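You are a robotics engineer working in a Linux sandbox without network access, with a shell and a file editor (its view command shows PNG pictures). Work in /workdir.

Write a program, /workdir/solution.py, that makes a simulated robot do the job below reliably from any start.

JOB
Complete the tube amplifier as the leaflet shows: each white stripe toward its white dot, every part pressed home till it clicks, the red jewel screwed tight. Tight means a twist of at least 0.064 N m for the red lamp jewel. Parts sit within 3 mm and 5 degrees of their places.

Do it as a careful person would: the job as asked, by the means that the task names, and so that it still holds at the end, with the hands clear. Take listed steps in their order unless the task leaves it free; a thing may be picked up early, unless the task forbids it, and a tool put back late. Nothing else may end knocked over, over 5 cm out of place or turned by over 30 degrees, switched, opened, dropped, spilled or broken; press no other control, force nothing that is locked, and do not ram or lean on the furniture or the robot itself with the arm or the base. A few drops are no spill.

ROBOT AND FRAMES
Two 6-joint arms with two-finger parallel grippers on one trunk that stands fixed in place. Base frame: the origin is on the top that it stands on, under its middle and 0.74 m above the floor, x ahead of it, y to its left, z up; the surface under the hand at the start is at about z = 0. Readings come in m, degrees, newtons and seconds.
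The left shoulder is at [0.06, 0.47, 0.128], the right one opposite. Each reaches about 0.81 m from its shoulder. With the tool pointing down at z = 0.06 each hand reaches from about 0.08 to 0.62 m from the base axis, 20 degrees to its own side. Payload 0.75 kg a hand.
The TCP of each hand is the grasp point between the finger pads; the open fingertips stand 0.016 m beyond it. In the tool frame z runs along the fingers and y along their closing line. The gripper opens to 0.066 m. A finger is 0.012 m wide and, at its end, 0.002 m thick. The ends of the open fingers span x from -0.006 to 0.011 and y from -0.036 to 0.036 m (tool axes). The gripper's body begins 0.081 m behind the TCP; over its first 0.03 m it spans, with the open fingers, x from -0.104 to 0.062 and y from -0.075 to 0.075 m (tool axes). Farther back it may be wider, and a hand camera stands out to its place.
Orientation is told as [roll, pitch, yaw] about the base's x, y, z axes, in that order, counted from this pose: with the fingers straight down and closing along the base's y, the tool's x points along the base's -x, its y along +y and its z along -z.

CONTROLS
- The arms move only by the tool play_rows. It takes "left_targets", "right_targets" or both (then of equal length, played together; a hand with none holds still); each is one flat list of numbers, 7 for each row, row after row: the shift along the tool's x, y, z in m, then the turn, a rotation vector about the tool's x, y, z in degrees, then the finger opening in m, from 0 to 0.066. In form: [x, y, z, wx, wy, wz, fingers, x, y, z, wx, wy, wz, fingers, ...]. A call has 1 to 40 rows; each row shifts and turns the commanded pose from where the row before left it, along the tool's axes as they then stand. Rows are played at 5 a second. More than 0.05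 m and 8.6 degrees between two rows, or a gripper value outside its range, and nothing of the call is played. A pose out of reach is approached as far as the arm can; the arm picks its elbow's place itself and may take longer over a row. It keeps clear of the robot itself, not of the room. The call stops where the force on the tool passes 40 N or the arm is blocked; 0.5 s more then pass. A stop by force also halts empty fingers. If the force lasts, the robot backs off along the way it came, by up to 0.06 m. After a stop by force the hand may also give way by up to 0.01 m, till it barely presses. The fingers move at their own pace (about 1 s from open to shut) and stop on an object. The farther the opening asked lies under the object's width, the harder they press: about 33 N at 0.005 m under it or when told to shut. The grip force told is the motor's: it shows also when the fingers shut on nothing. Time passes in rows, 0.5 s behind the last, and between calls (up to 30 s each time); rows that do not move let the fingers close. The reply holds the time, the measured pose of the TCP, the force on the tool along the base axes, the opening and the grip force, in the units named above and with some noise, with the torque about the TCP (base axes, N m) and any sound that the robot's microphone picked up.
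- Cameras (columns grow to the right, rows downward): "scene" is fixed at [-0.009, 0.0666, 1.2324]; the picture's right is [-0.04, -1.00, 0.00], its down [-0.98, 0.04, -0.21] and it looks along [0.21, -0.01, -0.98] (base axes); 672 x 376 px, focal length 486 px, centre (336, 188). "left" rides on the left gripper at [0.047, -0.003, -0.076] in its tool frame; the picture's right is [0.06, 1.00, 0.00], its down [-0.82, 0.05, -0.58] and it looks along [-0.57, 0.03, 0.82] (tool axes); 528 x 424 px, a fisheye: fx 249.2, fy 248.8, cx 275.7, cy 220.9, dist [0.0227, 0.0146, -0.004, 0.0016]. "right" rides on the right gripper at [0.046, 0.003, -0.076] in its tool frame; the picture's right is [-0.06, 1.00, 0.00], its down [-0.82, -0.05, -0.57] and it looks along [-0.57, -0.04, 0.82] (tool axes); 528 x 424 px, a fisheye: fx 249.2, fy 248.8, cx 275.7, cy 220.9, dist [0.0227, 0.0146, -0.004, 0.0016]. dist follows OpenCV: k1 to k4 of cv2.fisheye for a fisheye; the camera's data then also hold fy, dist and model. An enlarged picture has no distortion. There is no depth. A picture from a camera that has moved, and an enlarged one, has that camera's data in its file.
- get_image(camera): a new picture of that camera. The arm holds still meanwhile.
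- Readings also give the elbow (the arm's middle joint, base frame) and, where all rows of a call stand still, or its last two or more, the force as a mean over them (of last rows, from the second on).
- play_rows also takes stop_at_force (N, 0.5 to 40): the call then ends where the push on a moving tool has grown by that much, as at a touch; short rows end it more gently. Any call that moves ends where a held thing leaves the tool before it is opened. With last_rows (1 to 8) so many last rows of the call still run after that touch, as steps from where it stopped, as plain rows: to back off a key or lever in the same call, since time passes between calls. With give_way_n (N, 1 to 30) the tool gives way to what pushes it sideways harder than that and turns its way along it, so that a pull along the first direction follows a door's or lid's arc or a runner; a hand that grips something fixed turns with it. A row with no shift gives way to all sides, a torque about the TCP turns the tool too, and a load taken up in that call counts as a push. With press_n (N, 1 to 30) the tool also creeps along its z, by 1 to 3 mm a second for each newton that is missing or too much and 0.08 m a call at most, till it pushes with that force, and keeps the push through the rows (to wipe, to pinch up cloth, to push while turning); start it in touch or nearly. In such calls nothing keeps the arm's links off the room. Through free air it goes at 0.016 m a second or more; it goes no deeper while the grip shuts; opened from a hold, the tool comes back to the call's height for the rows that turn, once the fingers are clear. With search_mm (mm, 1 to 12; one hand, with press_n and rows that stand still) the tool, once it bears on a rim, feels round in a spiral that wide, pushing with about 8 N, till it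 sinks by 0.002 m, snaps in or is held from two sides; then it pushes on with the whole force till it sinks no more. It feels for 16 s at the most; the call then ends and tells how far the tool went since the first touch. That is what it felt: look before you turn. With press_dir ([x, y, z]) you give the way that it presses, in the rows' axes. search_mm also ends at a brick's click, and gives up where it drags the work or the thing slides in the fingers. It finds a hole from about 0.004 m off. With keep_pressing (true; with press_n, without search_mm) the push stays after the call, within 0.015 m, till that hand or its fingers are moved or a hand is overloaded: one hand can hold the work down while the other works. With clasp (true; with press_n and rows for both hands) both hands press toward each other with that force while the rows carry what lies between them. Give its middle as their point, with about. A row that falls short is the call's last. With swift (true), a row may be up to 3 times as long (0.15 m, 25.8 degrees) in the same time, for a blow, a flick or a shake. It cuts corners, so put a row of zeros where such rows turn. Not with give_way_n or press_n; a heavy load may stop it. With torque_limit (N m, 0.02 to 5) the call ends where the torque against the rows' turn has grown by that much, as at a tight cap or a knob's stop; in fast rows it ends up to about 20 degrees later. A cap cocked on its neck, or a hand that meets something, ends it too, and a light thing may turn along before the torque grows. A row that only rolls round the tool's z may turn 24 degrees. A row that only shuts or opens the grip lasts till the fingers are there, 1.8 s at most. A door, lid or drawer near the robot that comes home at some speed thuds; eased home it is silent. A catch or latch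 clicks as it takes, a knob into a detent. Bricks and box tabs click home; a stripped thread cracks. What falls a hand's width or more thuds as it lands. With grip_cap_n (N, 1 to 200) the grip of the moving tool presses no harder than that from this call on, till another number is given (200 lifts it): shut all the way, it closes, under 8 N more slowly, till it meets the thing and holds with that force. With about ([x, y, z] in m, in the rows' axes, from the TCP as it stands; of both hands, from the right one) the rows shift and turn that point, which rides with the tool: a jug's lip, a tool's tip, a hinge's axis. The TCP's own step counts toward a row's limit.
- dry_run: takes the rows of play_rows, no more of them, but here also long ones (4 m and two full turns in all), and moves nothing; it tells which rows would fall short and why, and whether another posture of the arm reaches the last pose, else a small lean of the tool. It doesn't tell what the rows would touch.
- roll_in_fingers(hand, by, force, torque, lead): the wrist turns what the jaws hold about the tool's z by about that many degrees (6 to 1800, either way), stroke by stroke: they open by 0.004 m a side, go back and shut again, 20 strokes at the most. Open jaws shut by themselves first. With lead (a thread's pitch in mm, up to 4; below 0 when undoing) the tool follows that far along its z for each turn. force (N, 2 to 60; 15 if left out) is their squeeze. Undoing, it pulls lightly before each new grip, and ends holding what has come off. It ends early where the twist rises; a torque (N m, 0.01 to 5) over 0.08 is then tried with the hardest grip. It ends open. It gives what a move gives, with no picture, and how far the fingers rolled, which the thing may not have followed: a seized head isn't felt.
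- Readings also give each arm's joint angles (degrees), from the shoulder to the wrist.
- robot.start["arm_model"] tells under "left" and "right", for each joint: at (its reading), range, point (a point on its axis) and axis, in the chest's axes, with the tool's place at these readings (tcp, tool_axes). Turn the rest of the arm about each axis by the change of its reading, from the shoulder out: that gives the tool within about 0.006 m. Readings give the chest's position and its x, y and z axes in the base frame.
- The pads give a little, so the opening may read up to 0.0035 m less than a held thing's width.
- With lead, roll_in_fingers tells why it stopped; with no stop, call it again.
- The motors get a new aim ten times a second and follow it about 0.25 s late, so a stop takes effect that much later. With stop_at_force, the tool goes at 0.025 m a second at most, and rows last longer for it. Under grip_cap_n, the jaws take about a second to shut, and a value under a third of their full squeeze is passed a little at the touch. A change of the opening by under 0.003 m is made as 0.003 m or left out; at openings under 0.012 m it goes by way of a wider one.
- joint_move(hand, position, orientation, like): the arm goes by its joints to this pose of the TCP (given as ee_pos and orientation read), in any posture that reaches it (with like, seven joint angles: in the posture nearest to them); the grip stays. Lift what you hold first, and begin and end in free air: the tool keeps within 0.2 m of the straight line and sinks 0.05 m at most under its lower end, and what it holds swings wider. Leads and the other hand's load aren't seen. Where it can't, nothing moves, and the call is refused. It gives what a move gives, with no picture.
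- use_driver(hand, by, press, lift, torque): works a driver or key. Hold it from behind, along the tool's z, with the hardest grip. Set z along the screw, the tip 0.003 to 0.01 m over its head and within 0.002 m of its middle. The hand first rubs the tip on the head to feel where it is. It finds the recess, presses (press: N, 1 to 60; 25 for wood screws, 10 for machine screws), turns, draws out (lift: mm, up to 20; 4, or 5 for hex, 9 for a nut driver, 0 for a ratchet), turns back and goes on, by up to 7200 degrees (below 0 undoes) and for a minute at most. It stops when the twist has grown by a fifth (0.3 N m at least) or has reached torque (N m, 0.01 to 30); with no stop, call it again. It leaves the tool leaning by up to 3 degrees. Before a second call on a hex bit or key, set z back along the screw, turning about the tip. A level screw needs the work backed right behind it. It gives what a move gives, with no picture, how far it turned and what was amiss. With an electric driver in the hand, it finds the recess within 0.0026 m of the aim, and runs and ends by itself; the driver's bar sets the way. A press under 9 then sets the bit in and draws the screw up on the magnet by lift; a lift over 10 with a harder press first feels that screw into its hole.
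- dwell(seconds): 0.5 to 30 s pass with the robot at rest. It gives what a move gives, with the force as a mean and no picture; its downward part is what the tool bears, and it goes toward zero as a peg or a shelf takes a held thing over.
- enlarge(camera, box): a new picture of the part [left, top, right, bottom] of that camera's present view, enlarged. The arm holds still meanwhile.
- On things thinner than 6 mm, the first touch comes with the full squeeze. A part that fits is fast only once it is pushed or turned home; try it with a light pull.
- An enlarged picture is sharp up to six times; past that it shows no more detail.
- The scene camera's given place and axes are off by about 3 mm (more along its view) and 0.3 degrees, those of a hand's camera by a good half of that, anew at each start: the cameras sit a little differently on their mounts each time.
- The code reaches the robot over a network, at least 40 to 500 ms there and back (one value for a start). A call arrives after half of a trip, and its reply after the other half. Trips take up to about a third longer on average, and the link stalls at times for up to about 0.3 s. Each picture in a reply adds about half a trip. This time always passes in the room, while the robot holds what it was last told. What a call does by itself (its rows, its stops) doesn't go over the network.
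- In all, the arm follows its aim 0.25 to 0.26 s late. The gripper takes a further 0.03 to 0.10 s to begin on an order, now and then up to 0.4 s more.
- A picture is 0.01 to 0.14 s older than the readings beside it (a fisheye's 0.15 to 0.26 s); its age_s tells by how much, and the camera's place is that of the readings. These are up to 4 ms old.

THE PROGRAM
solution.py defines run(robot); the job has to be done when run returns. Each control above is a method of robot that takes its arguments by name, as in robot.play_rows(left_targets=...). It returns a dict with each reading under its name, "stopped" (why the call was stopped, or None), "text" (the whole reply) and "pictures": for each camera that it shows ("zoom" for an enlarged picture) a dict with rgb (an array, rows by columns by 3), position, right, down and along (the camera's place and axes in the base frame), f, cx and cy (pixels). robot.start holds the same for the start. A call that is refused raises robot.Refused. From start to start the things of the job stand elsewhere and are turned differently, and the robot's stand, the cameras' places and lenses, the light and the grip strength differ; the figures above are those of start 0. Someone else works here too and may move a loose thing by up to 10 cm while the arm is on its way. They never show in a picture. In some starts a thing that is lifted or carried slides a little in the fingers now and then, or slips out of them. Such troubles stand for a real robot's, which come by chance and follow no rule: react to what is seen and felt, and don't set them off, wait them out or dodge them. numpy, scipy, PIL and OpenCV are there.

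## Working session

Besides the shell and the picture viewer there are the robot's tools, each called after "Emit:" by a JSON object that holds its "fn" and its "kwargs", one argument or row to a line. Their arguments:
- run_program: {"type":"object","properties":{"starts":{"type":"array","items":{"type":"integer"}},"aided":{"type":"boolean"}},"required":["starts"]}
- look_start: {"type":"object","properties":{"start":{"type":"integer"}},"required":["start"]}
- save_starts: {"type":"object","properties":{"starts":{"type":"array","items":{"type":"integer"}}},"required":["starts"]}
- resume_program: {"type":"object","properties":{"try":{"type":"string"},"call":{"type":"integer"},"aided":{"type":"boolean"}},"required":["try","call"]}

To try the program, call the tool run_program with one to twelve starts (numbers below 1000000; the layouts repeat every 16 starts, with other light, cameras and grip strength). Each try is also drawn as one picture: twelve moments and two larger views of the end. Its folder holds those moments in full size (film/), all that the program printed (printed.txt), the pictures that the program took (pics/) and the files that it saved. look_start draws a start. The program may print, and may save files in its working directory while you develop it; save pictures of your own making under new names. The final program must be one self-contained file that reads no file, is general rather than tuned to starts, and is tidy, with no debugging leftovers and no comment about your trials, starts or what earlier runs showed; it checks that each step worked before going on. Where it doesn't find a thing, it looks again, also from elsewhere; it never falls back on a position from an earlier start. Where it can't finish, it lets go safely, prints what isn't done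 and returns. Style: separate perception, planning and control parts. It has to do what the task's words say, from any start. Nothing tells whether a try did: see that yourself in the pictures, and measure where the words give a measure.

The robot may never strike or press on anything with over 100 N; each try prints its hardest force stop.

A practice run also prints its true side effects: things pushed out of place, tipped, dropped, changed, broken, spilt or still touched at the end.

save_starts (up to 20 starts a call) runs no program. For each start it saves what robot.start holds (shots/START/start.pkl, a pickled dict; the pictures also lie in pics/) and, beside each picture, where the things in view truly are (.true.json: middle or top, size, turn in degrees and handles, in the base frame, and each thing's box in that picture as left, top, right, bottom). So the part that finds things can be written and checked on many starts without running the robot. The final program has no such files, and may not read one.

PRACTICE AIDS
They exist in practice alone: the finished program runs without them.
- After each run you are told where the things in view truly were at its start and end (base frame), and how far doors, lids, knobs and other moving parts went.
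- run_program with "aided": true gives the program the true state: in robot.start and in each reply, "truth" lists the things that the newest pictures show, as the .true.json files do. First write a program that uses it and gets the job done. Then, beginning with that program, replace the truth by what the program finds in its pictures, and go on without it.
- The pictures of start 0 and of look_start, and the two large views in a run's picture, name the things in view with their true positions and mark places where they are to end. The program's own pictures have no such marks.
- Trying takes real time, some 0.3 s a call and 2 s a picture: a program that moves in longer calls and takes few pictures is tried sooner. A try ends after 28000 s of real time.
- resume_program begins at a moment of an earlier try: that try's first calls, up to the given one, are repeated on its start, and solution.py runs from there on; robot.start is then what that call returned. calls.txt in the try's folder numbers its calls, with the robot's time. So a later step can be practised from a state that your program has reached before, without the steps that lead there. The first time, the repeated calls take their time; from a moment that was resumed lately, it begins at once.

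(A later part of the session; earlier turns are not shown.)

```bash
cd /workdir; cat src/s6_plan.py
```

```text
# ======================================================================================
# Planning
# ======================================================================================

TABLE = Solid.box((-0.6, 0.6), (-1.0, 1.0), (-0.2, 0.0))
# Parts may lie anywhere without having been seen, so the hands travel above this slab.
CLUTTER = Solid.box((-0.6, 0.6), (-1.0, 1.0), (-0.2, 0.035))
TRAVEL_GAP, APPROACH, HOVER = 0.02, 0.06, 0.012
JOINT_LEVERS = rad(np.array([0.45, 0.45, 0.35, 0.15, 0.2, 0.08]))
LOOK_TURN = rot_y(rad(10))
REGRASP_COST, TURNS, FROM_ABOVE = 1.5, 36, rad(52)
HANDOVER_ZONE = np.array([[-0.24, -0.16, 0.08], [-0.1, 0.16, 0.2]])


@dataclass
class Scene:
    """What is known to stand where."""
    fixed: list
    obstacles: list = field(default_factory=list)
    loose: list = field(default_factory=list)
    seated: list = field(default_factory=list)

    def solids(self, without=None, tight=False):
        """The obstacles' bodies err on the large side; `tight` takes that margin off."""
        parts = [part for part in self.loose + self.seated if part is not without]
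        return (self.fixed + [solid.shrunk(0.009 * tight) for solid in self.obstacles]
                + [solid for part in parts for solid in part.solids()])


@dataclass
class Move:
    """A planned tool pose for an arm, with the fingers' opening on the way there."""
    arm: object
    pose: np.ndarray
    opening: float
    cost: float


def cheapest(costs, surcharge, chunk=60):
    """The index and the total of the lowest cost, where surcharge(indices) is dear to work out."""
    order, best, best_cost = np.argsort(costs), None, np.inf
    order = order[np.isfinite(costs[order])]
    for first in range(0, len(order), chunk):
        batch = order[first:first + chunk]
        if costs[batch[0]] >= best_cost - 0.1 - 0.01 * first / chunk:
            break
        totals = costs[batch] + surcharge(batch)
        if totals.min() < best_cost:
            best, best_cost = batch[np.argmin(totals)], totals.min()
    return best, best_cost


def crowding(gaps, least, ample):
    """The cost of coming near to things: nothing from an ample gap on, endless under the least."""
    return np.where(gaps < least, np.inf, 3 * np.clip((ample - gaps) / (ample - least), 0, None) ** 2)


def strain(kin, poses):
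    """The cost of nearness to the arm's limits, for each row of poses that are gone through."""
    return crowding(kin.room(kin.joints_for(poses)).min(-1), 0.0, 12.0) / 3


def grasps(heights, tilts, depths):
    """Tool poses in a part's frame. The pads meet its axis at a height, a depth beyond the TCP; the
    tool is tilted from the part's top and turned round it. Returns the poses, heights, tilts, depths."""
    height, tilt, depth, turn = grid(heights, tilts, depths, np.arange(TURNS) * 2 * np.pi / TURNS).T
    rotation = rot_z(turn) @ rot_y(tilt) @ TOOL_DOWN
    pads = turned(rotation, PAD + UP * depth[:, None])
    return frame(rotation, UP * height[:, None] - pads), height, tilt, depth


def grasp_tilt(grip):
    """The angle between the tool and the direction in which the held part goes in."""
    return np.arccos(np.clip(-grip[..., 2, 2], -1, 1))


def open_for(kind, spare=0.014):
    return round(float(kind.width + spare), 3)


def random_turns(rng, count):
    return Rotation.from_quat(rng.normal(size=(count, 4))).as_matrix()


class Planner:
    """Chooses grasps, places and paths. It moves nothing."""

    def __init__(self, scene, arms):
        self.scene, self.arms, self.rng = scene, arms, np.random.default_rng(0)

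    def other(self, arm):
        return self.arms[1 - self.arms.index(arm)]

    def between_arms(self):
        return np.mean([arm.kin.true_shoulder for arm in self.arms], 0) * Y_AXIS

    def surroundings(self, arm, without=None):
        return self.scene.solids(without) + self.other(arm).solids()

    @staticmethod
    def gaps(arm, poses, balls, solids):
        """For each row of poses: how near the arm comes to the solids."""
        joints = arm.kin.joints_for(poses)
        return arm_gaps(arm.kin, joints.reshape(-1, 6), balls, solids).reshape(joints.shape[:-1]).min(-1)

    def can_stand(self, arm, pose):
        return (arm.kin.room(arm.kin.joints_for(pose)) > 0
                and self.gaps(arm, pose[None, None], arm.balls(), self.surroundings(arm))[0] > 0.01)

    # ---- paths

    def path(self, arm, goal):
        """Joint angles that lead to the goal with room to spare, or None."""
        start, balls = arm.joints(), arm.balls()
        solids = self.surroundings(arm) + [CLUTTER]
        ends = np.stack([start, goal])
        end_gaps = np.stack([arm_gaps(arm.kin, ends, balls, solids[:-1]), arm_gaps(arm.kin, ends, balls, solids[-1:])])

        def clear(joints):
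            from_ends = length((joints[:, None] - ends) * JOINT_LEVERS)
            needed = np.minimum(end_gaps[:, None] - 0.002 + 0.12 * from_ends, TRAVEL_GAP).min(-1)
            return ((arm_gaps(arm.kin, joints, balls, solids[:-1]) > needed[0])
                    & (arm_gaps(arm.kin, joints, balls, solids[-1:]) > needed[1]))

        def passable(a, b):
            return clear(np.linspace(a, b, int(length((b - a) * JOINT_LEVERS) / 0.015) + 3)[1:-1]).all()

        if passable(start, goal):
            return [goal]
        for spread in (12, 30, 6, 50, 20):
            nodes = self.stepping_stones(arm.kin, start, goal, spread)
            route = shortest_route(np.r_[ends, nodes[clear(nodes)][:70]], passable)
            if route:
                return route
        return None

    def stepping_stones(self, kin, start, goal, spread):
        """Joint angles that a path might pass: lifted or drawn back from the ends, and scattered."""
        poses = kin.true_pose(np.linspace(start, goal, 5))
        lifted = [shifted(poses, UP * rise) for rise in (0.03, 0.07, 0.12, 0.18)]
        lifted += [backed_off(poses[::4], distance) for distance in (0.04, 0.1)]
        scattered = start + (goal - start) * self.rng.uniform(-0.1, 1.1, (150, 1)) + self.rng.normal(0, spread, (150, 6))
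        nodes = np.r_[kin.joints_for(np.concatenate(lifted)), [PARKED], scattered]
        return nodes[kin.room(nodes) > 0]

    # ---- looking

    def watch(self, arm, holder, count=12000):
        """A move from which the arm's camera sees the part in the holder's hand from the white dots' side."""
        part = holder.carried()
        points = transform(part.pose, np.linspace(0, part.kind.height, 5)[:, None] * UP)
        low, high = [-rad(85), rad(5), 0.17, -np.pi], [rad(85), rad(55), 0.36, np.pi]
        azimuth, rise, distance, roll = self.rng.uniform(low, high, (count, 4)).T
        directions = np.cos(rise)[:, None] * level_directions(np.pi + azimuth) + np.sin(rise)[:, None] * UP
        eyes = part.middle + directions * distance[:, None]
        rotation = axes_from(-directions, UP) @ rot_z(roll) @ LOOK_TURN
        poses = frame(rotation, eyes - rotation @ place(arm.kin.mount))
        costs = ((azimuth / rad(45)) ** 2 + ((rise - rad(22)) / rad(22)) ** 2 + 10 * (distance - 0.17)
                 + 3 * (angle_between(directions, holder.eye() - part.middle) < rad(35))
                 + 0.6 * length((arm.kin.joints_for(poses) - arm.joints()) * JOINT_LEVERS)
                 + strain(arm.kin, poses[:, None]) / 2)
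        sweep = Solid.turned_on_lathe([(-0.24, 0.13), (-0.07, 0.13)]).moved(holder.pose())
        solids, balls = self.surroundings(arm) + [sweep, CLUTTER], hand_balls(WIDE_OPEN)
        blinds = [solid for solid in self.scene.solids() if solid.distance(points).min() > 0] + holder.solids(False)[2:]

        def surcharge(batch):
            extra = crowding(self.gaps(arm, poses[batch, None], balls, solids), 0.012, 0.025)
            for k in np.flatnonzero(np.isfinite(extra)):
                extra[k] += 5 * np.mean(hidden(solids_between(blinds, points, eyes[batch[k]]), points, eyes[batch[k]]))
            return extra

        best, cost = cheapest(costs, surcharge, chunk=30)
        return None if best is None else Move(arm, poses[best], WIDE_OPEN, cost)

    # ---- seating

    def seating_costs(self, arm, seat, poses):
        """The cost of seating a part for each of the tool's poses with the part at home."""
        stages = np.stack([poses, shifted(poses, UP * (seat.entry + HOVER)), backed_off(poses, 0.045)], 1)
        tilt = np.arccos(np.clip(-pointing(poses)[:, 2], -1, 1))
        costs = strain(arm.kin, stages) + (tilt / rad(6 if seat.kind is JEWEL else 16)) ** 2
        usable = np.isfinite(costs) & (tilt < rad(48))
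        costs[~usable] = np.inf
        if usable.any():
            gaps = self.gaps(arm, stages[usable], hand_balls(open_for(seat.kind, 0.01)), self.scene.solids())
            costs[usable] += crowding(gaps, 0.0005, 0.008) / (3 if seat.kind.short else 1)
        return costs

    def seating(self, arm, seat):
        """The move that takes the held part home, or None if this grasp will not do. While the stripe
        has not been found, the side that was seen least is turned to the dot."""
        part = arm.held
        rolls = ROLLS[:1] if part.roll_known else ROLLS[::5]
        poses = seat.pose @ inverse(arm.grip @ frame(rot_z(rolls)))
        costs = self.seating_costs(arm, seat, poses)
        travel = length((arm.kin.joints_for(poses) - arm.joints()) * JOINT_LEVERS) + 0.3 * pose_gap(poses, arm.pose())[1]
        if part.kind.stripe is not None and not part.roll_known:
            unseen = ndimage.uniform_filter1d(part.unseen, len(ROLLS) // 4, mode="wrap")[::5]
            travel += 6 * (1 - unseen / unseen.max())
        best = np.argmin(costs + travel)
        return Move(arm, poses[best], arm.opening, costs[best]) if np.isfinite(costs[best]) else None

    @lru_cache(4)
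    def grasp_options(self, seat, roll_known):
        """For each arm: grasps of the part and what it costs to get it home from each."""
        kind = seat.kind
        (low, high), depths = kind.holds, np.array([9.5] if kind.short else [3, 7, 10, 12.5]) * MM
        final, _, final_tilt, _ = grasps([high], rad(np.arange(-40, 41, 8)), depths[:1])
        final_costs = {}
        for arm in self.arms:
            costs = self.seating_costs(arm, seat, seat.pose @ final).reshape(-1, TURNS)
            costs = np.minimum(ndimage.maximum_filter1d(costs, 3, mode="wrap"), costs + 1.5)
            if kind.stripe is None:
                costs[:] = costs.min(1, keepdims=True)
            elif not roll_known:
                costs[:] = np.minimum(costs, costs.min(1, keepdims=True) + 3 * REGRASP_COST).mean(1, keepdims=True)
            final_costs[arm] = costs.ravel()
        options = {}
        for arm in self.arms:
            own, others = final_costs[arm].min(), final_costs[self.other(arm)].min()
            if kind.short:
                tilts = rad(np.r_[45, 50, 75:181:15])
                poses, _, tilt, _ = grasps([high], np.r_[tilts, -tilts], depths)
                set_down = min(own, others) + REGRASP_COST + (tilt / rad(30)) ** 2
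                handed_on = min(others, own + REGRASP_COST) + REGRASP_COST + 1 + ((np.abs(tilt) - rad(140)) / rad(70)) ** 2
                least = rad(130 if kind is JEWEL else 70)
                costs = np.where(np.abs(tilt) < FROM_ABOVE, set_down, np.where(np.abs(tilt) > least, handed_on, np.inf))
            else:
                tilts = rad(np.arange(45, 136, 15))
                poses, height, tilt, depth = grasps(np.linspace(low, high, 5), np.r_[tilts, -tilts], depths)
                share = (height - low) / (high - low)
                from_low = (others + REGRASP_COST + 3 * np.abs(share - 0.25) + 0.4 * (tilt < 0)
                            + ((np.abs(tilt) - rad(100)) / rad(50)) ** 2)
                from_high = own + 2 * REGRASP_COST + 2 * (1 - share) + ((np.abs(tilt) - rad(80)) / rad(60)) ** 2
                costs = np.minimum(np.where(share < 0.6, from_low, np.inf), np.where(share > 0.6, from_high, np.inf))
                costs += ((depth - depths[0]) / 0.008) ** 2
            stood_up = min(own, others) + REGRASP_COST + (final_tilt / rad(30)) ** 2 if kind.stands else np.inf
            options[arm] = np.r_[final, poses], np.r_[np.minimum(final_costs[arm], stood_up), costs]
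        return options

    # ---- picking up and putting down

    def pick(self, arm, part, seat, tight=False):
        """The best move to take a loose part for a seat, or None. In a tight place the fingers may
        brush things, and any grasp will do, as the part can be set down elsewhere."""
        poses, costs = self.grasp_options(seat, part.roll_known)[arm]
        poses, costs = part.pose @ poses, np.minimum(costs, 5 * REGRASP_COST) if tight else costs
        steep = (pointing(poses)[:, 2] < -0.45) & np.isfinite(costs)
        poses, costs = poses[steep], costs[steep]
        stages = np.stack([poses, shifted(poses, 0.02 * UP), backed_off(poses, APPROACH / 2), backed_off(poses, APPROACH)], 1)
        costs = costs + strain(arm.kin, stages) + (np.arccos(-pointing(poses)[:, 2].clip(-1, 1)) / rad(45)) ** 2
        shift, turn = pose_gap(stages[:, 3], arm.pose())
        costs += 0.5 * np.minimum(turn / rad(20) + shift / 0.03, 1)
        solids, best_move = self.scene.solids(part, tight), None
        for spare, penalty in ((0.016, 0.0), (0.007, 0.7)):
            opening = open_for(part.kind, spare)
            best, cost = cheapest(costs + penalty, lambda batch: crowding(
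                self.gaps(arm, stages[batch][:, [0, 2, 3]], hand_balls(opening), solids), -0.002 if tight else 0.0005, 0.005) / 2)
            if best is not None and (best_move is None or cost < best_move.cost):
                best_move = Move(arm, poses[best], opening, cost)
        return best_move

    def put_down(self, arm, count=4000):
        """A move that sets the held part on a free spot between the arms, or None. It is stood up if it
        can stand; a short one that is let go at a slight slant drops onto its foot."""
        kind, rng = arm.held.kind, self.rng
        spots = rng.uniform([-0.27, -0.42, 0], [0.08, 0.42, 0], (count, 3))
        spots[:, 2] = ground_height(spots)
        rim = spots[:, None] + circle((0, 0, 0), kind.height / 2 + 0.025, 8)[0]
        flat = np.all(ground_height(rim) == spots[:, 2:], 1) & (spots[:, 2] < DECK)
        upright = kind.stands & (rng.random(count) < 0.8)
        slant = upright * kind.short * rng.uniform(0, rad(16), count)
        toward_tool = np.arctan2(-arm.grip[2, 1], -arm.grip[2, 0])
        rolled = rot_z(-toward_tool + rng.normal(0, 0.25, count))
        rests = np.where(upright[:, None, None], frame(rot_y(-slant) @ rolled, np.outer(np.sin(slant), UP) * kind.radius),
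                         resting_poses(kind)[0][0] @ frame(rolled))
        poses = frame(rot_z(rng.uniform(0, 2 * np.pi, count)), spots) @ rests @ inverse(arm.grip)
        stages = np.stack([poses, shifted(poses, 0.03 * UP), backed_off(poses, APPROACH)], 1)
        solids, opening = self.scene.solids(), open_for(kind)
        room = gap_to_solids(spots[:, None] + 0.01 * UP, kind.height / 2,
                             [solid for solid in solids if solid.high[2] > BOARD_TOP], enough=0.07)
        costs = (np.where(flat, 5 * ~upright + (slant / rad(12)) ** 2, np.inf) + strain(arm.kin, stages)
                 + np.arccos(-pointing(poses)[:, 2].clip(-1, 1)) ** 2 + crowding(room, 0.015, 0.07)
                 + 8 * length(spots - self.between_arms() - [-0.2, 0, 0]))
        best, cost = cheapest(costs, lambda batch: crowding(
            self.gaps(arm, stages[batch], hand_balls(opening), solids), -0.001, 0.004) / 3)
        return None if best is None else Move(arm, poses[best], opening, cost)

    # ---- handing over

    def handover(self, giver, seat):
        """Moves for the giver and the taker that bring both hands to the held part, or None."""
        taker, kind = self.other(giver), giver.held.kind
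        options = self.grasp_options(seat, giver.held.roll_known)[taker]
        opening, closed = open_for(kind), open_for(kind, 0)
        if kind.stands and grasp_tilt(giver.grip) < (FROM_ABOVE + rad(8) if kind.short else rad(30)):
            return None
        finite = np.flatnonzero(np.isfinite(options[1]) & (grasp_tilt(options[0]) < (FROM_ABOVE if kind.short else 4)))
        if not len(finite):
            return None
        finite = finite[np.argsort(options[1][finite] + self.rng.uniform(0, 0.2, len(finite)))][:900]
        meetings, balls = giver.grip @ options[0][finite], hand_balls(opening)
        gaps = [gap_to_solids(transform(backed_off(relative, back), balls[:, :3]), balls[:, 3], hand_solids(closed))
                for relative in (meetings, inverse(meetings)) for back in (0, 0.025, 0.05)]
        costs = options[1][finite] + crowding(np.min(gaps, 0), 0.002, 0.012)
        chosen = np.argsort(costs)[:60:3]
        meetings, costs = meetings[chosen], costs[chosen]

        middle = self.between_arms()
        gives = frame(random_turns(self.rng, 3000), middle + self.rng.uniform(*HANDOVER_ZONE, (3000, 3)))
        gives = np.r_[gives, [giver.pose()]]
        give_stages = np.stack([gives, backed_off(gives, 0.05)], 1)
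        travel = length((giver.kin.joints_for(gives) - giver.joints()) * JOINT_LEVERS)
        give_costs = (strain(giver.kin, give_stages) + 6 * place(gives)[:, 2] + 0.4 * travel + 0.3 * (travel > 0.01)
                      + 2 * length((place(gives) - middle - HANDOVER_ZONE.mean(0))[:, :2])
                      + crowding(-pointing(gives)[:, 2], -0.4, 0.5) / 2)
        usable = np.argsort(give_costs)[:500]
        give_stages, give_costs = give_stages[usable], give_costs[usable]
        takes = (give_stages[:, None, 0] @ meetings).reshape(-1, 4, 4)
        take_stages = np.stack([takes, backed_off(takes, APPROACH)], 1)
        costs = ((give_costs[:, None] + costs).ravel() + strain(taker.kin, take_stages)
                 + crowding(-pointing(takes)[:, 2], -0.4, 0.5) / 2)
        solids = self.scene.solids() + [CLUTTER]

        def surcharge(batch):
            mine = give_stages[batch // len(meetings)]
            gaps = np.minimum(self.gaps(giver, mine, np.r_[balls, giver.cargo()], solids),
                              self.gaps(taker, take_stages[batch], balls, solids))
            return crowding(np.minimum(gaps, links_gap(giver.kin, mine[:, 0], taker.kin, takes[batch])), 0.012, 0.025)

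        best, cost = cheapest(costs, surcharge)
        if best is None:
            return None
        return (Move(giver, give_stages[best // len(meetings), 0], giver.opening, cost),
                Move(taker, takes[best], opening, cost))


def links_gap(kin, poses, other_kin, other_poses):
    """How near each arm's forearm comes to the other arm's forearm and hand."""
    chains = [k.true_chain(k.joints_for(p)) for k, p in ((kin, poses), (other_kin, other_poses))]
    gaps = []
    for (elbow, wrist, _), (far_elbow, far_wrist, far_tool) in (chains, chains[::-1]):
        along = np.stack([*np.linspace(far_elbow, far_wrist, 6), *np.linspace(far_wrist, place(far_tool), 5)], 1)
        gaps.append(gap_to_link(along, np.r_[[FOREARM_RADIUS] * 7, 0.06, 0.09, 0.06, 0.03], elbow, wrist, FOREARM_RADIUS))
    return np.minimum(*gaps)


def solids_between(solids, points, eye):
    """Those of the solids that may stand between the eye and the points."""
    low, high = np.minimum(points.min(0), eye) - 0.005, np.maximum(points.max(0), eye) + 0.005
    return [solid for solid in solids if np.all(solid.low < high) and np.all(solid.high > low)]


def shortest_route(nodes, passable):
    """The shortest way from the first node to the second; its legs are tested only when needed."""
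    distances = length((nodes[:, None] - nodes) * JOINT_LEVERS) + 0.05
    tested = set()
    for _ in range(150):
        before = dijkstra(distances, indices=0, return_predecessors=True)[1]
        if before[1] < 0:
            break
        route = [1]
        while route[0]:
            route.insert(0, before[route[0]])
        for a, b in zip(route, route[1:]):
            if (a, b) not in tested and not passable(nodes[a], nodes[b]):
                distances[a, b] = distances[b, a] = np.inf
                break
            tested.add((a, b))
        else:
            return list(nodes[route[1:]])
    return None
```

```bash
cd /workdir; cat src/s3_kinematics.py src/s3b_body.py src/s4_view.py
```

```text
# ======================================================================================
# The arms: kinematics and calibration
# ======================================================================================

SIDES = {"left": -1.0, "right": 1.0}
UPPER_ARM = np.array([0.06, 0.0, 0.3])
FOREARM, HAND_LENGTH = 0.3, 0.2
JOINT_LOW = np.array([-120.0, -100, 22, -170, 12, -173])
JOINT_HIGH = np.array([150.0, 69, 176, 170, 124, 173])
PARKED = np.array([0.0, -19, 91, 0, 109, 0])
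WIDE_OPEN = 0.066


class Kinematics:
    """One arm's nominal kinematics in the robot's base frame, and its errors.

    The errors are fitted to camera poses that were measured against the chassis. They are:
    six joint offsets, three joint compliances, the shift and the lean of the arm's foot in
    the chassis frame, and the shift and the turn of the camera on its mount.
    """

    SPREAD = np.r_[20.0, [2.5] * 5, 0.05, 0.15, 0.3, 0.3, 0.3, 0.003, [rad(0.4)] * 2,
                   [0.002] * 3, [rad(0.2)] * 3]

    def __init__(self, name, shoulder, mount, chassis_guess):
        self.side, self.shoulder, self.mount = SIDES[name], np.asarray(shoulder, float), mount
        self.prior = np.zeros(len(self.SPREAD))
        self.prior[9:11] = -np.asarray(chassis_guess)
        self.sightings = []
        self._set_errors(self.prior.copy())

    def _set_errors(self, errors):
        self.errors = errors
        lean = rot([errors[12], errors[13], 0])
        self.foot = frame(lean, self.shoulder - lean @ self.shoulder + errors[9:12])
        self.mount_error = frame(rot(errors[17:20]), errors[14:17])
        self.true_shoulder = transform(self.foot, self.shoulder)

    def chain(self, joints):
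        """The elbow's and the wrist's place and the tool's pose, by the nominal model."""
        q, s = np.moveaxis(rad(joints), -1, 0), self.side
        turn = rot_z(s * q[0]) @ rot_y(q[1])
        elbow = self.shoulder + turn @ UPPER_ARM
        turn = turn @ rot_y(q[2])
        wrist = elbow + FOREARM * turn[..., 2]
        turn = turn @ rot_z(s * q[3]) @ rot_y(q[4]) @ rot_z(s * q[5])
        return elbow, wrist, frame(turn, wrist + HAND_LENGTH * turn[..., 2])

    def forward(self, joints):
        return self.chain(joints)[2]

    def backward(self, pose):
        """Joint angles for a nominal tool pose, elbow up. Out of reach, the arm is stretched."""
        x, y, z = np.moveaxis(place(pose) - HAND_LENGTH * pointing(pose) - self.shoulder, -1, 0)
        heading, out = np.arctan2(y, x), np.hypot(x, y)
        upper, crank = length(UPPER_ARM), np.arctan2(UPPER_ARM[0], UPPER_ARM[2])
        cosine = np.clip((out ** 2 + z ** 2 - upper ** 2 - FOREARM ** 2) / (2 * upper * FOREARM), -1, 1)
        bend = np.arccos(cosine)
        rise = np.arctan2(out, z) - np.arctan2(FOREARM * np.sin(bend), upper + FOREARM * cosine)
        rest = np.swapaxes(rot_z(heading) @ rot_y(rise + bend), -1, -2) @ axes(pose)
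        return np.degrees(np.stack([self.side * heading, rise - crank, bend + crank,
                                    self.side * np.arctan2(rest[..., 1, 2], rest[..., 0, 2]),
                                    np.arccos(np.clip(rest[..., 2, 2], -1, 1)),
                                    self.side * np.arctan2(rest[..., 2, 1], -rest[..., 2, 0])], -1))

    @staticmethod
    def gravity_torques(joints):
        """What the arm's own weight puts on each joint, in N m."""
        _, lift, elbow, roll, pitch, _ = np.moveaxis(rad(joints), -1, 0)
        fore, hand = lift + elbow, 0.71
        on_pitch = hand * (np.sin(fore) * np.cos(roll) * np.cos(pitch) + np.cos(fore) * np.sin(pitch))
        on_roll = -hand * np.sin(fore) * np.sin(roll) * np.sin(pitch)
        on_elbow = 5.6 * np.sin(fore) + hand * (np.sin(fore) * np.cos(pitch)
                                                + np.cos(fore) * np.cos(roll) * np.sin(pitch))
        on_lift = on_elbow + 29.4 * (UPPER_ARM[0] * np.cos(lift) + UPPER_ARM[2] * np.sin(lift))
        return np.stack([0 * lift, on_lift, on_elbow, on_roll, on_pitch, 0 * lift], -1)

    def joint_errors(self, joints):
        give = np.zeros(6)
        give[[1, 2, 4]] = self.errors[6:9]
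        return self.errors[:6] + give * self.gravity_torques(joints)

    def true_chain(self, joints):
        """Like chain, but where the links truly are in the chassis frame."""
        elbow, wrist, tool = self.chain(joints + self.joint_errors(joints))
        return transform(self.foot, elbow), transform(self.foot, wrist), self.foot @ tool

    def true_pose(self, joints):
        return self.true_chain(joints)[2]

    def correction(self, joints):
        """What turns a pose that was read at these joint angles into the true one."""
        return self.true_pose(joints) @ inverse(self.forward(joints))

    def joints_for(self, pose):
        """The joint readings at which the tool truly has this pose."""
        true = self.backward(inverse(self.foot) @ pose)
        return true - self.joint_errors(true - self.errors[:6])

    def room(self, joints):
        """How many degrees the nearest joint is from a limit or a singular posture."""
        worst = np.inf
        for angles in (joints, joints + self.errors[:6]):
            worst = np.minimum(worst, np.minimum(angles - JOINT_LOW, JOINT_HIGH - angles).min(-1))
        return worst

    def camera_pose(self, joints, read_pose):
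        return self.correction(joints) @ read_pose @ self.mount_error

    def camera_in_tool(self):
        return self.mount @ self.mount_error

    def learn(self, joints, read_pose, seen_pose, weights):
        """Add one measured camera pose and fit the errors anew. Returns its misfit."""
        self.sightings.append((joints, read_pose, seen_pose, weights))

        def misfits(errors):
            self._set_errors(errors)
            gaps = []
            for q, read, seen, weight in self.sightings:
                gap = self.camera_pose(q, read) @ inverse(seen)
                gaps.append(weight @ np.r_[rot_vector(gap[:3, :3]), transform(gap, DECK_MIDDLE) - DECK_MIDDLE])
            return np.concatenate(gaps + [(errors - self.prior) / self.SPREAD])

        fit = least_squares(misfits, self.errors, x_scale=self.SPREAD, max_nfev=12, ftol=1e-4)
        return np.linalg.norm(misfits(fit.x)[:-len(self.SPREAD)][-6:])


# ======================================================================================
# The arms: their shape
# ======================================================================================

PAD = np.array([0.003, 0.0, 0.0])
FINGER_TIP, UPPER_ARM_RADIUS, FOREARM_RADIUS = 0.016, 0.06, 0.04
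# Cuts through a finger: z in the tool frame, least and greatest x, thickness.
FINGER_CUTS = np.array([[16, -3, 9, 2], [-20, -12, 14, 14], [-60, -27, 27, 26], [-81, -30, 30, 28]]) * MM
# Boxes of the hand in the tool frame: rail, camera, motor and wrist.
HAND_BOXES = np.array([[(-36, 36), (-75, 75), (-125, -81)], [(30, 63), (-16, 16), (-105, -70)],
                       [(-125, -35), (-28, 28), (-160, -82)], [(-40, 40), (-40, 40), (-240, -125)]]) * MM


@cache
def hand_solids(opening):
    """The two fingers and the boxes of the hand, in the tool frame."""
    fingers = [Solid([(x, side * (opening / 2 + out), z) for z, low, high, thickness in FINGER_CUTS
                      for x in (low, high) for out in (0, thickness)]) for side in (1, -1)]
    return fingers + [Solid.box(*box) for box in HAND_BOXES]


def box_balls(box, radius):
    """Balls along the edges and over the faces of a box, as rows of centre and radius."""
    lines = [np.linspace(low + radius, high - radius, int((high - low) / (2.2 * radius)) + 1) for low, high in box]
    centres = grid(*lines)
    outer = np.any((centres == centres.min(0)) | (centres == centres.max(0)), 1)
    return np.c_[centres[outer], np.full(outer.sum(), 1.2 * radius)]


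@cache
def hand_balls(opening):
    """Balls that fill the hand, in the tool frame."""
    balls = [box_balls(box, radius) for box, radius in zip(HAND_BOXES, (0.011, 0.011, 0.014, 0.02))]
    for z in np.array([15, 10, 4, -3, -11, -20, -30, -42, -56, -70]) * MM:
        low, high, thickness = (np.interp(-z, -FINGER_CUTS[:, 0], FINGER_CUTS[:, k]) for k in (1, 2, 3))
        radius = thickness / 2
        balls += [[(x, side * (opening / 2 + radius), z, radius) for side in (1, -1)
                   for x in np.linspace(low + radius, high - radius, 3)]]
    return np.concatenate(balls)


def part_balls(kind, pose):
    """Balls that fill a part at the given pose."""
    heights = np.linspace(0.4 * kind.radius, kind.height - 0.4 * kind.radius, int(kind.height / 0.012) + 1)
    return np.c_[transform(pose, heights[:, None] * UP), np.full(len(heights), kind.radius)]


def rod(start, end, radius):
    body = Solid.turned_on_lathe([(-radius / 2, radius), (length(end - start) + radius / 2, radius)], sides=8)
    return body.moved(frame(axes_from(end - start, X_AXIS), start))


def arm_solids(kin, joints, opening):
    elbow, wrist, tool = kin.true_chain(joints)
    return ([solid.moved(tool) for solid in hand_solids(opening)]
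            + [rod(kin.true_shoulder, elbow, UPPER_ARM_RADIUS), rod(elbow, wrist, FOREARM_RADIUS)])


def stand_solids(kins):
    """The arms' feet, with the room that the robot keeps round them, and the post between them."""
    profile = [(0, 0.113), (0.055, 0.122), (0.09, 0.12), (0.13, 0.104), (0.17, 0.08)]
    feet = [Solid.turned_on_lathe(profile, kin.true_shoulder[:2], sides=20) for kin in kins]
    middle = np.mean([kin.true_shoulder[:2] for kin in kins], 0) - [kins[0].shoulder[0], 0]
    return feet + [Solid.turned_on_lathe(profile, middle, sides=12)
                   for profile in ([(0, 0.06), (0.13, 0.05)], [(0, 0.04), (1.0, 0.04)])]


def gap_to_solids(centres, radii, solids, enough=0.03):
    """For each stack of balls: its least distance from the solids, counted up to `enough`."""
    points, radii = centres.reshape(-1, 3), np.broadcast_to(radii, centres.shape[:-1]).ravel()
    order = np.argsort(points[:, 2] - radii)
    points, radii, gaps = points[order], radii[order], np.full(len(points), enough)
    low, high = points.T - (radii + enough), points.T + (radii + enough)
    lowest, highest = low.min(1), high.max(1)
    for solid in solids:
        if np.all(solid.low < highest) and np.all(solid.high > lowest):
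            count = np.searchsorted(low[2], solid.high[2])
            near = np.flatnonzero((high[1, :count] > solid.low[1]) & (low[1, :count] < solid.high[1])
                                  & (high[0, :count] > solid.low[0]) & (low[0, :count] < solid.high[0])
                                  & (high[2, :count] > solid.low[2]))
            gaps[near] = np.minimum(gaps[near], solid.distance(points[near]) - radii[near])
    gaps[order] = gaps.copy()
    return gaps.reshape(centres.shape[:-1]).min(-1)


def gap_to_link(centres, radii, start, end, radius):
    along, offsets = (end - start)[:, None], centres - start[:, None]
    nearest = np.clip(dot(offsets, along) / dot(along, along), 0, 1)[..., None] * along
    return (length(offsets - nearest) - radii - radius).min(-1)


def arm_gaps(kin, joints, balls, solids):
    """For each row of joint angles: how near the arm, with these balls as its hand, comes to the
    solids or to itself."""
    elbow, wrist, tool = kin.true_chain(joints)
    shoulder = np.broadcast_to(kin.true_shoulder, elbow.shape)
    hand, outer = transform(tool, balls[:, :3]), (balls[:, 3] > 0.008) & (balls[:, 3] < 0.02)
    links = [shoulder + (elbow - shoulder) * share for share in (0.7, 1.0)]
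    links += [elbow + (wrist - elbow) * share for share in (0.2, 0.4, 0.6, 0.8)]
    radii = np.r_[balls[:, 3], [UPPER_ARM_RADIUS] * 2, [FOREARM_RADIUS] * 4]
    return np.min([gap_to_solids(np.concatenate([hand, np.stack(links, 1)], 1), radii, solids),
                   gap_to_link(hand[:, outer], balls[outer, 3], elbow, links[-1], FOREARM_RADIUS - 0.022),
                   gap_to_link(hand[:, outer], balls[outer, 3], shoulder, elbow, UPPER_ARM_RADIUS - 0.022)], 0)


# ======================================================================================
# Perception: pictures
# ======================================================================================

EDGE_NOISE = 0.6


def sample(image, pixels):
    """The image's values at an array of sub-pixel places."""
    flat = pixels.reshape(-1, 2).astype(np.float32)
    width = min(len(flat), 4096)
    grid = np.concatenate([flat, np.zeros((-len(flat) % width, 2), np.float32)]).reshape(-1, width, 2)
    values = cv2.remap(image, grid, None, cv2.INTER_LINEAR, borderMode=cv2.BORDER_REPLICATE)
    return values.reshape(-1, *image.shape[2:])[:len(flat)].reshape(*pixels.shape[:-1], *image.shape[2:])


def picture_pose(picture):
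    u, _, vt = np.linalg.svd(np.stack([picture["right"], picture["down"], picture["along"]], 1))
    return frame(u @ vt, picture["position"])


class View:
    """A picture with its lens and the camera's pose in the chassis frame. `blinds` may stand in the
    way; `slack` is how far the camera's place may be off against that of the views it is used with."""

    slack = 0.0

    def __init__(self, picture, pose):
        self.rgb = np.ascontiguousarray(picture["rgb"])
        self.focal = np.array([picture["f"], picture.get("fy", picture["f"])], float)
        self.centre = np.array([picture["cx"], picture["cy"]]) - 0.5
        self.fisheye = picture["dist"] if picture.get("model") == "fisheye" else None
        self.pose, self.read_pose = pose, picture_pose(picture)
        self.size = np.array(self.rgb.shape[1::-1])
        self.blinds = list(CHASSIS)

    @property
    def eye(self):
        return self.pose[:3, 3]

    def taken_as_exact(self):
        twin = copy(self)
        twin.slack, twin.edges = 0.0, self.edges
        return twin

    def gray(self):
        return cv2.cvtColor(self.rgb, cv2.COLOR_RGB2GRAY).astype(np.float32)

    @cached_property
    def edges(self):
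        """Sharp edges as bytes: strength times cosine and sine of twice their direction."""
        tone = np.sqrt(self.rgb.astype(np.float32) + 8)
        tone = cv2.GaussianBlur(tone, (0, 0), 0.8) - cv2.GaussianBlur(tone, (0, 0), 4)
        dx, dy = cv2.Sobel(tone, -1, 1, 0), cv2.Sobel(tone, -1, 0, 1)
        xx, yy, xy = (cv2.transform(product, np.ones((1, 3))) for product in (dx * dx, dy * dy, dx * dy))
        scale = 2.5 * cv2.GaussianBlur(xx + yy, (0, 0), 2.5) + EDGE_NOISE
        return (np.clip(np.dstack([yy - xx, -2 * xy]) / scale[..., None], -1, 1) * 127 + 128).astype(np.uint8)

    def edge_strength(self, pixels, directions):
        """How well an edge with the given direction in the picture shows, from -1 to 1."""
        (x, y), found = np.moveaxis(unit(directions), -1, 0), (sample(self.edges, pixels) - 128.0) / 127
        return found[..., 0] * (x * x - y * y) + found[..., 1] * 2 * x * y

    def _bent(self, angle):
        k, square = self.fisheye, angle * angle
        return 1 + square * (k[0] + square * (k[1] + square * (k[2] + square * k[3])))

    def project(self, points, pose=None):
        pose = self.pose if pose is None else pose
        local = (np.asarray(points) - pose[:3, 3]) @ pose[:3, :3]
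        if self.fisheye is None:
            return local[..., :2] / np.maximum(local[..., 2:], 1e-4) * self.focal + self.centre
        out = np.hypot(local[..., :1], local[..., 1:2]) + 1e-12
        angle = np.arctan2(out, local[..., 2:])
        return local[..., :2] * (angle * self._bent(angle) / out) * self.focal + self.centre

    def rays(self, pixels):
        flat = (np.asarray(pixels, float) - self.centre) / self.focal
        if self.fisheye is None:
            local = np.concatenate([flat, np.ones_like(flat[..., :1])], -1)
        else:
            angle = out = np.linalg.norm(flat, axis=-1, keepdims=True) + 1e-12
            for _ in range(8):
                angle = out / self._bent(angle)
            local = np.concatenate([flat * np.sin(angle) / out, np.cos(angle)], -1)
        return unit(local @ self.pose[:3, :3].T)

    def on_level(self, pixels, height):
        rays = self.rays(pixels)
        return self.eye + rays * (height - self.eye[2]) / np.minimum(rays[..., 2:], -1e-3)

    def shows(self, pixels, margin=3):
        return np.all((pixels > margin) & (pixels < self.size - 1 - margin), -1)

    def edge_normals(self, points, tangents, outward):
        """Where edge points fall in the picture, and the edges' outward normals there."""
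        pixels = self.project(points)
        along = self.project(points + 1e-4 * tangents) - pixels
        normals = unit(np.stack([along[:, 1], -along[:, 0]], 1))
        facing = np.sum(normals * (self.project(points + 1e-4 * outward) - pixels), 1, keepdims=True)
        return pixels, normals * np.where(facing < 0, -1, 1)


def peak_offsets(strength, offsets, reach):
    """For each row of strengths: the refined offset and the height of its best peak."""
    best = np.clip(np.argmax(strength * np.exp(-0.5 * (offsets / reach) ** 2), 1), 2, len(offsets) - 3)
    rows = np.arange(len(best))
    before, top, after = (strength[rows, best + k] for k in (-2, 0, 2))
    shift = 0.5 * (before - after) / np.minimum(before - 2 * top + after, -1e-3)
    return offsets[best] + np.clip(shift, -1, 1) * (offsets[2] - offsets[0]), top


# ======================================================================================
# Perception: the chassis
# ======================================================================================

def chassis_marks():
    """Edge points on the chassis with normals that point from bright to dark."""
    rings = [((*p, OCTAL_TOP), 0.0155, 24, 1) for p in OCTAL_SOCKETS]
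    rings += [((*p, NOVAL_TOP), 0.011, 20, 1) for p in NOVAL_SOCKETS]
    rings += [((*p, NOVAL_TOP), 0.0065, 14, -1) for p in NOVAL_SOCKETS]
    rings += [((*p, DECK), 0.002, 8, 1) for p in WHITE_DOTS]
    drawn = [(*circle(centre, radius, count), sign) for centre, radius, count, sign in rings]
    return np.concatenate([p for p, _, _ in drawn]), np.concatenate([n * sign for _, n, sign in drawn])


MARKS, MARK_NORMALS = chassis_marks()
MARK_TANGENTS = np.cross(MARK_NORMALS, UP)


def search_chassis(view, reach, turns):
    """Camera poses at which the chassis marks match the picture roughly, the best first."""
    blurred = cv2.GaussianBlur(np.log(view.gray() + 10), (0, 0), 2.0)
    slope = np.stack([cv2.Sobel(blurred, -1, 1, 0), cv2.Sobel(blurred, -1, 0, 1)], -1)
    slope /= np.linalg.norm(slope, axis=-1, keepdims=True) + 0.15
    xs, ys = (np.arange(-r, r + 1e-6, 0.004) for r in reach)
    shifts = np.stack([*np.meshgrid(xs, ys), np.zeros((len(ys), len(xs)))], -1).reshape(-1, 3)
    found = []
    for turn in turns:
        pose = nudged(view.pose, np.r_[0, 0, turn, 0, 0, 0], view.eye)
        scores = []
        for chunk in np.array_split(shifts, len(shifts) // 1500 + 1):
            points = MARKS[::3] + chunk[:, None]
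            pixels = view.project(points, pose)
            normals = unit(view.project(points + 1e-4 * MARK_NORMALS[::3], pose) - pixels)
            scores.append(np.sum(-np.sum(sample(slope, pixels) * normals, -1) * view.shows(pixels), 1))
        scores = np.concatenate(scores)
        for _ in range(2):
            best = np.argmax(scores)
            found.append((scores[best], shifted(pose, -shifts[best])))
            scores[np.linalg.norm(shifts - shifts[best], axis=1) < 0.02] = -np.inf
    return [pose for _, pose in sorted(found, key=lambda item: -item[0])]


def fit_chassis(view, pose, reaches=(6, 4, 2.5, 1.5)):
    """Refine a camera pose on the marks. Returns it, its weights and the count of marks met."""
    gray, seen = view.gray(), copy(view)
    seen.pose = pose
    spread = np.r_[[0.05] * 3, [0.01] * 3]
    for reach in reaches:
        pixels, normals = seen.edge_normals(MARKS, MARK_TANGENTS, MARK_NORMALS)
        offsets = np.arange(-reach - 1, reach + 1.01, 0.5)
        profile = sample(gray, pixels[:, None] + normals[:, None] * offsets[:, None])
        gaps, strength = peak_offsets(profile[:, :-4] - profile[:, 4:], offsets[2:-2], reach)
        usable = seen.shows(pixels) & (strength > 12)
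        slopes = np.stack([np.sum((seen.project(MARKS, nudged(seen.pose, 1e-5 * e, DECK_MIDDLE)) - pixels)
                                  * normals, 1) * 1e5 for e in np.eye(6)], 1)
        step = np.zeros(6)
        for scale in (reach, reach / 2, reach / 4, reach / 4):
            weight = usable / (1 + ((slopes @ step - gaps) / scale) ** 2)
            information = slopes.T @ (slopes * weight[:, None]) + np.diag(spread ** -2.0)
            step = np.linalg.solve(information, slopes.T @ (weight * gaps))
        seen.pose = nudged(seen.pose, step, DECK_MIDDLE)
    met = int(np.sum(usable & (np.abs(slopes @ step - gaps) < 0.4)))
    floor = np.diag(np.r_[[rad(0.04)] * 3, [0.00012] * 3] ** 2)
    weights = np.linalg.cholesky(np.linalg.inv(0.25 * np.linalg.inv(information) + floor)).T
    return seen.pose, weights, met
```

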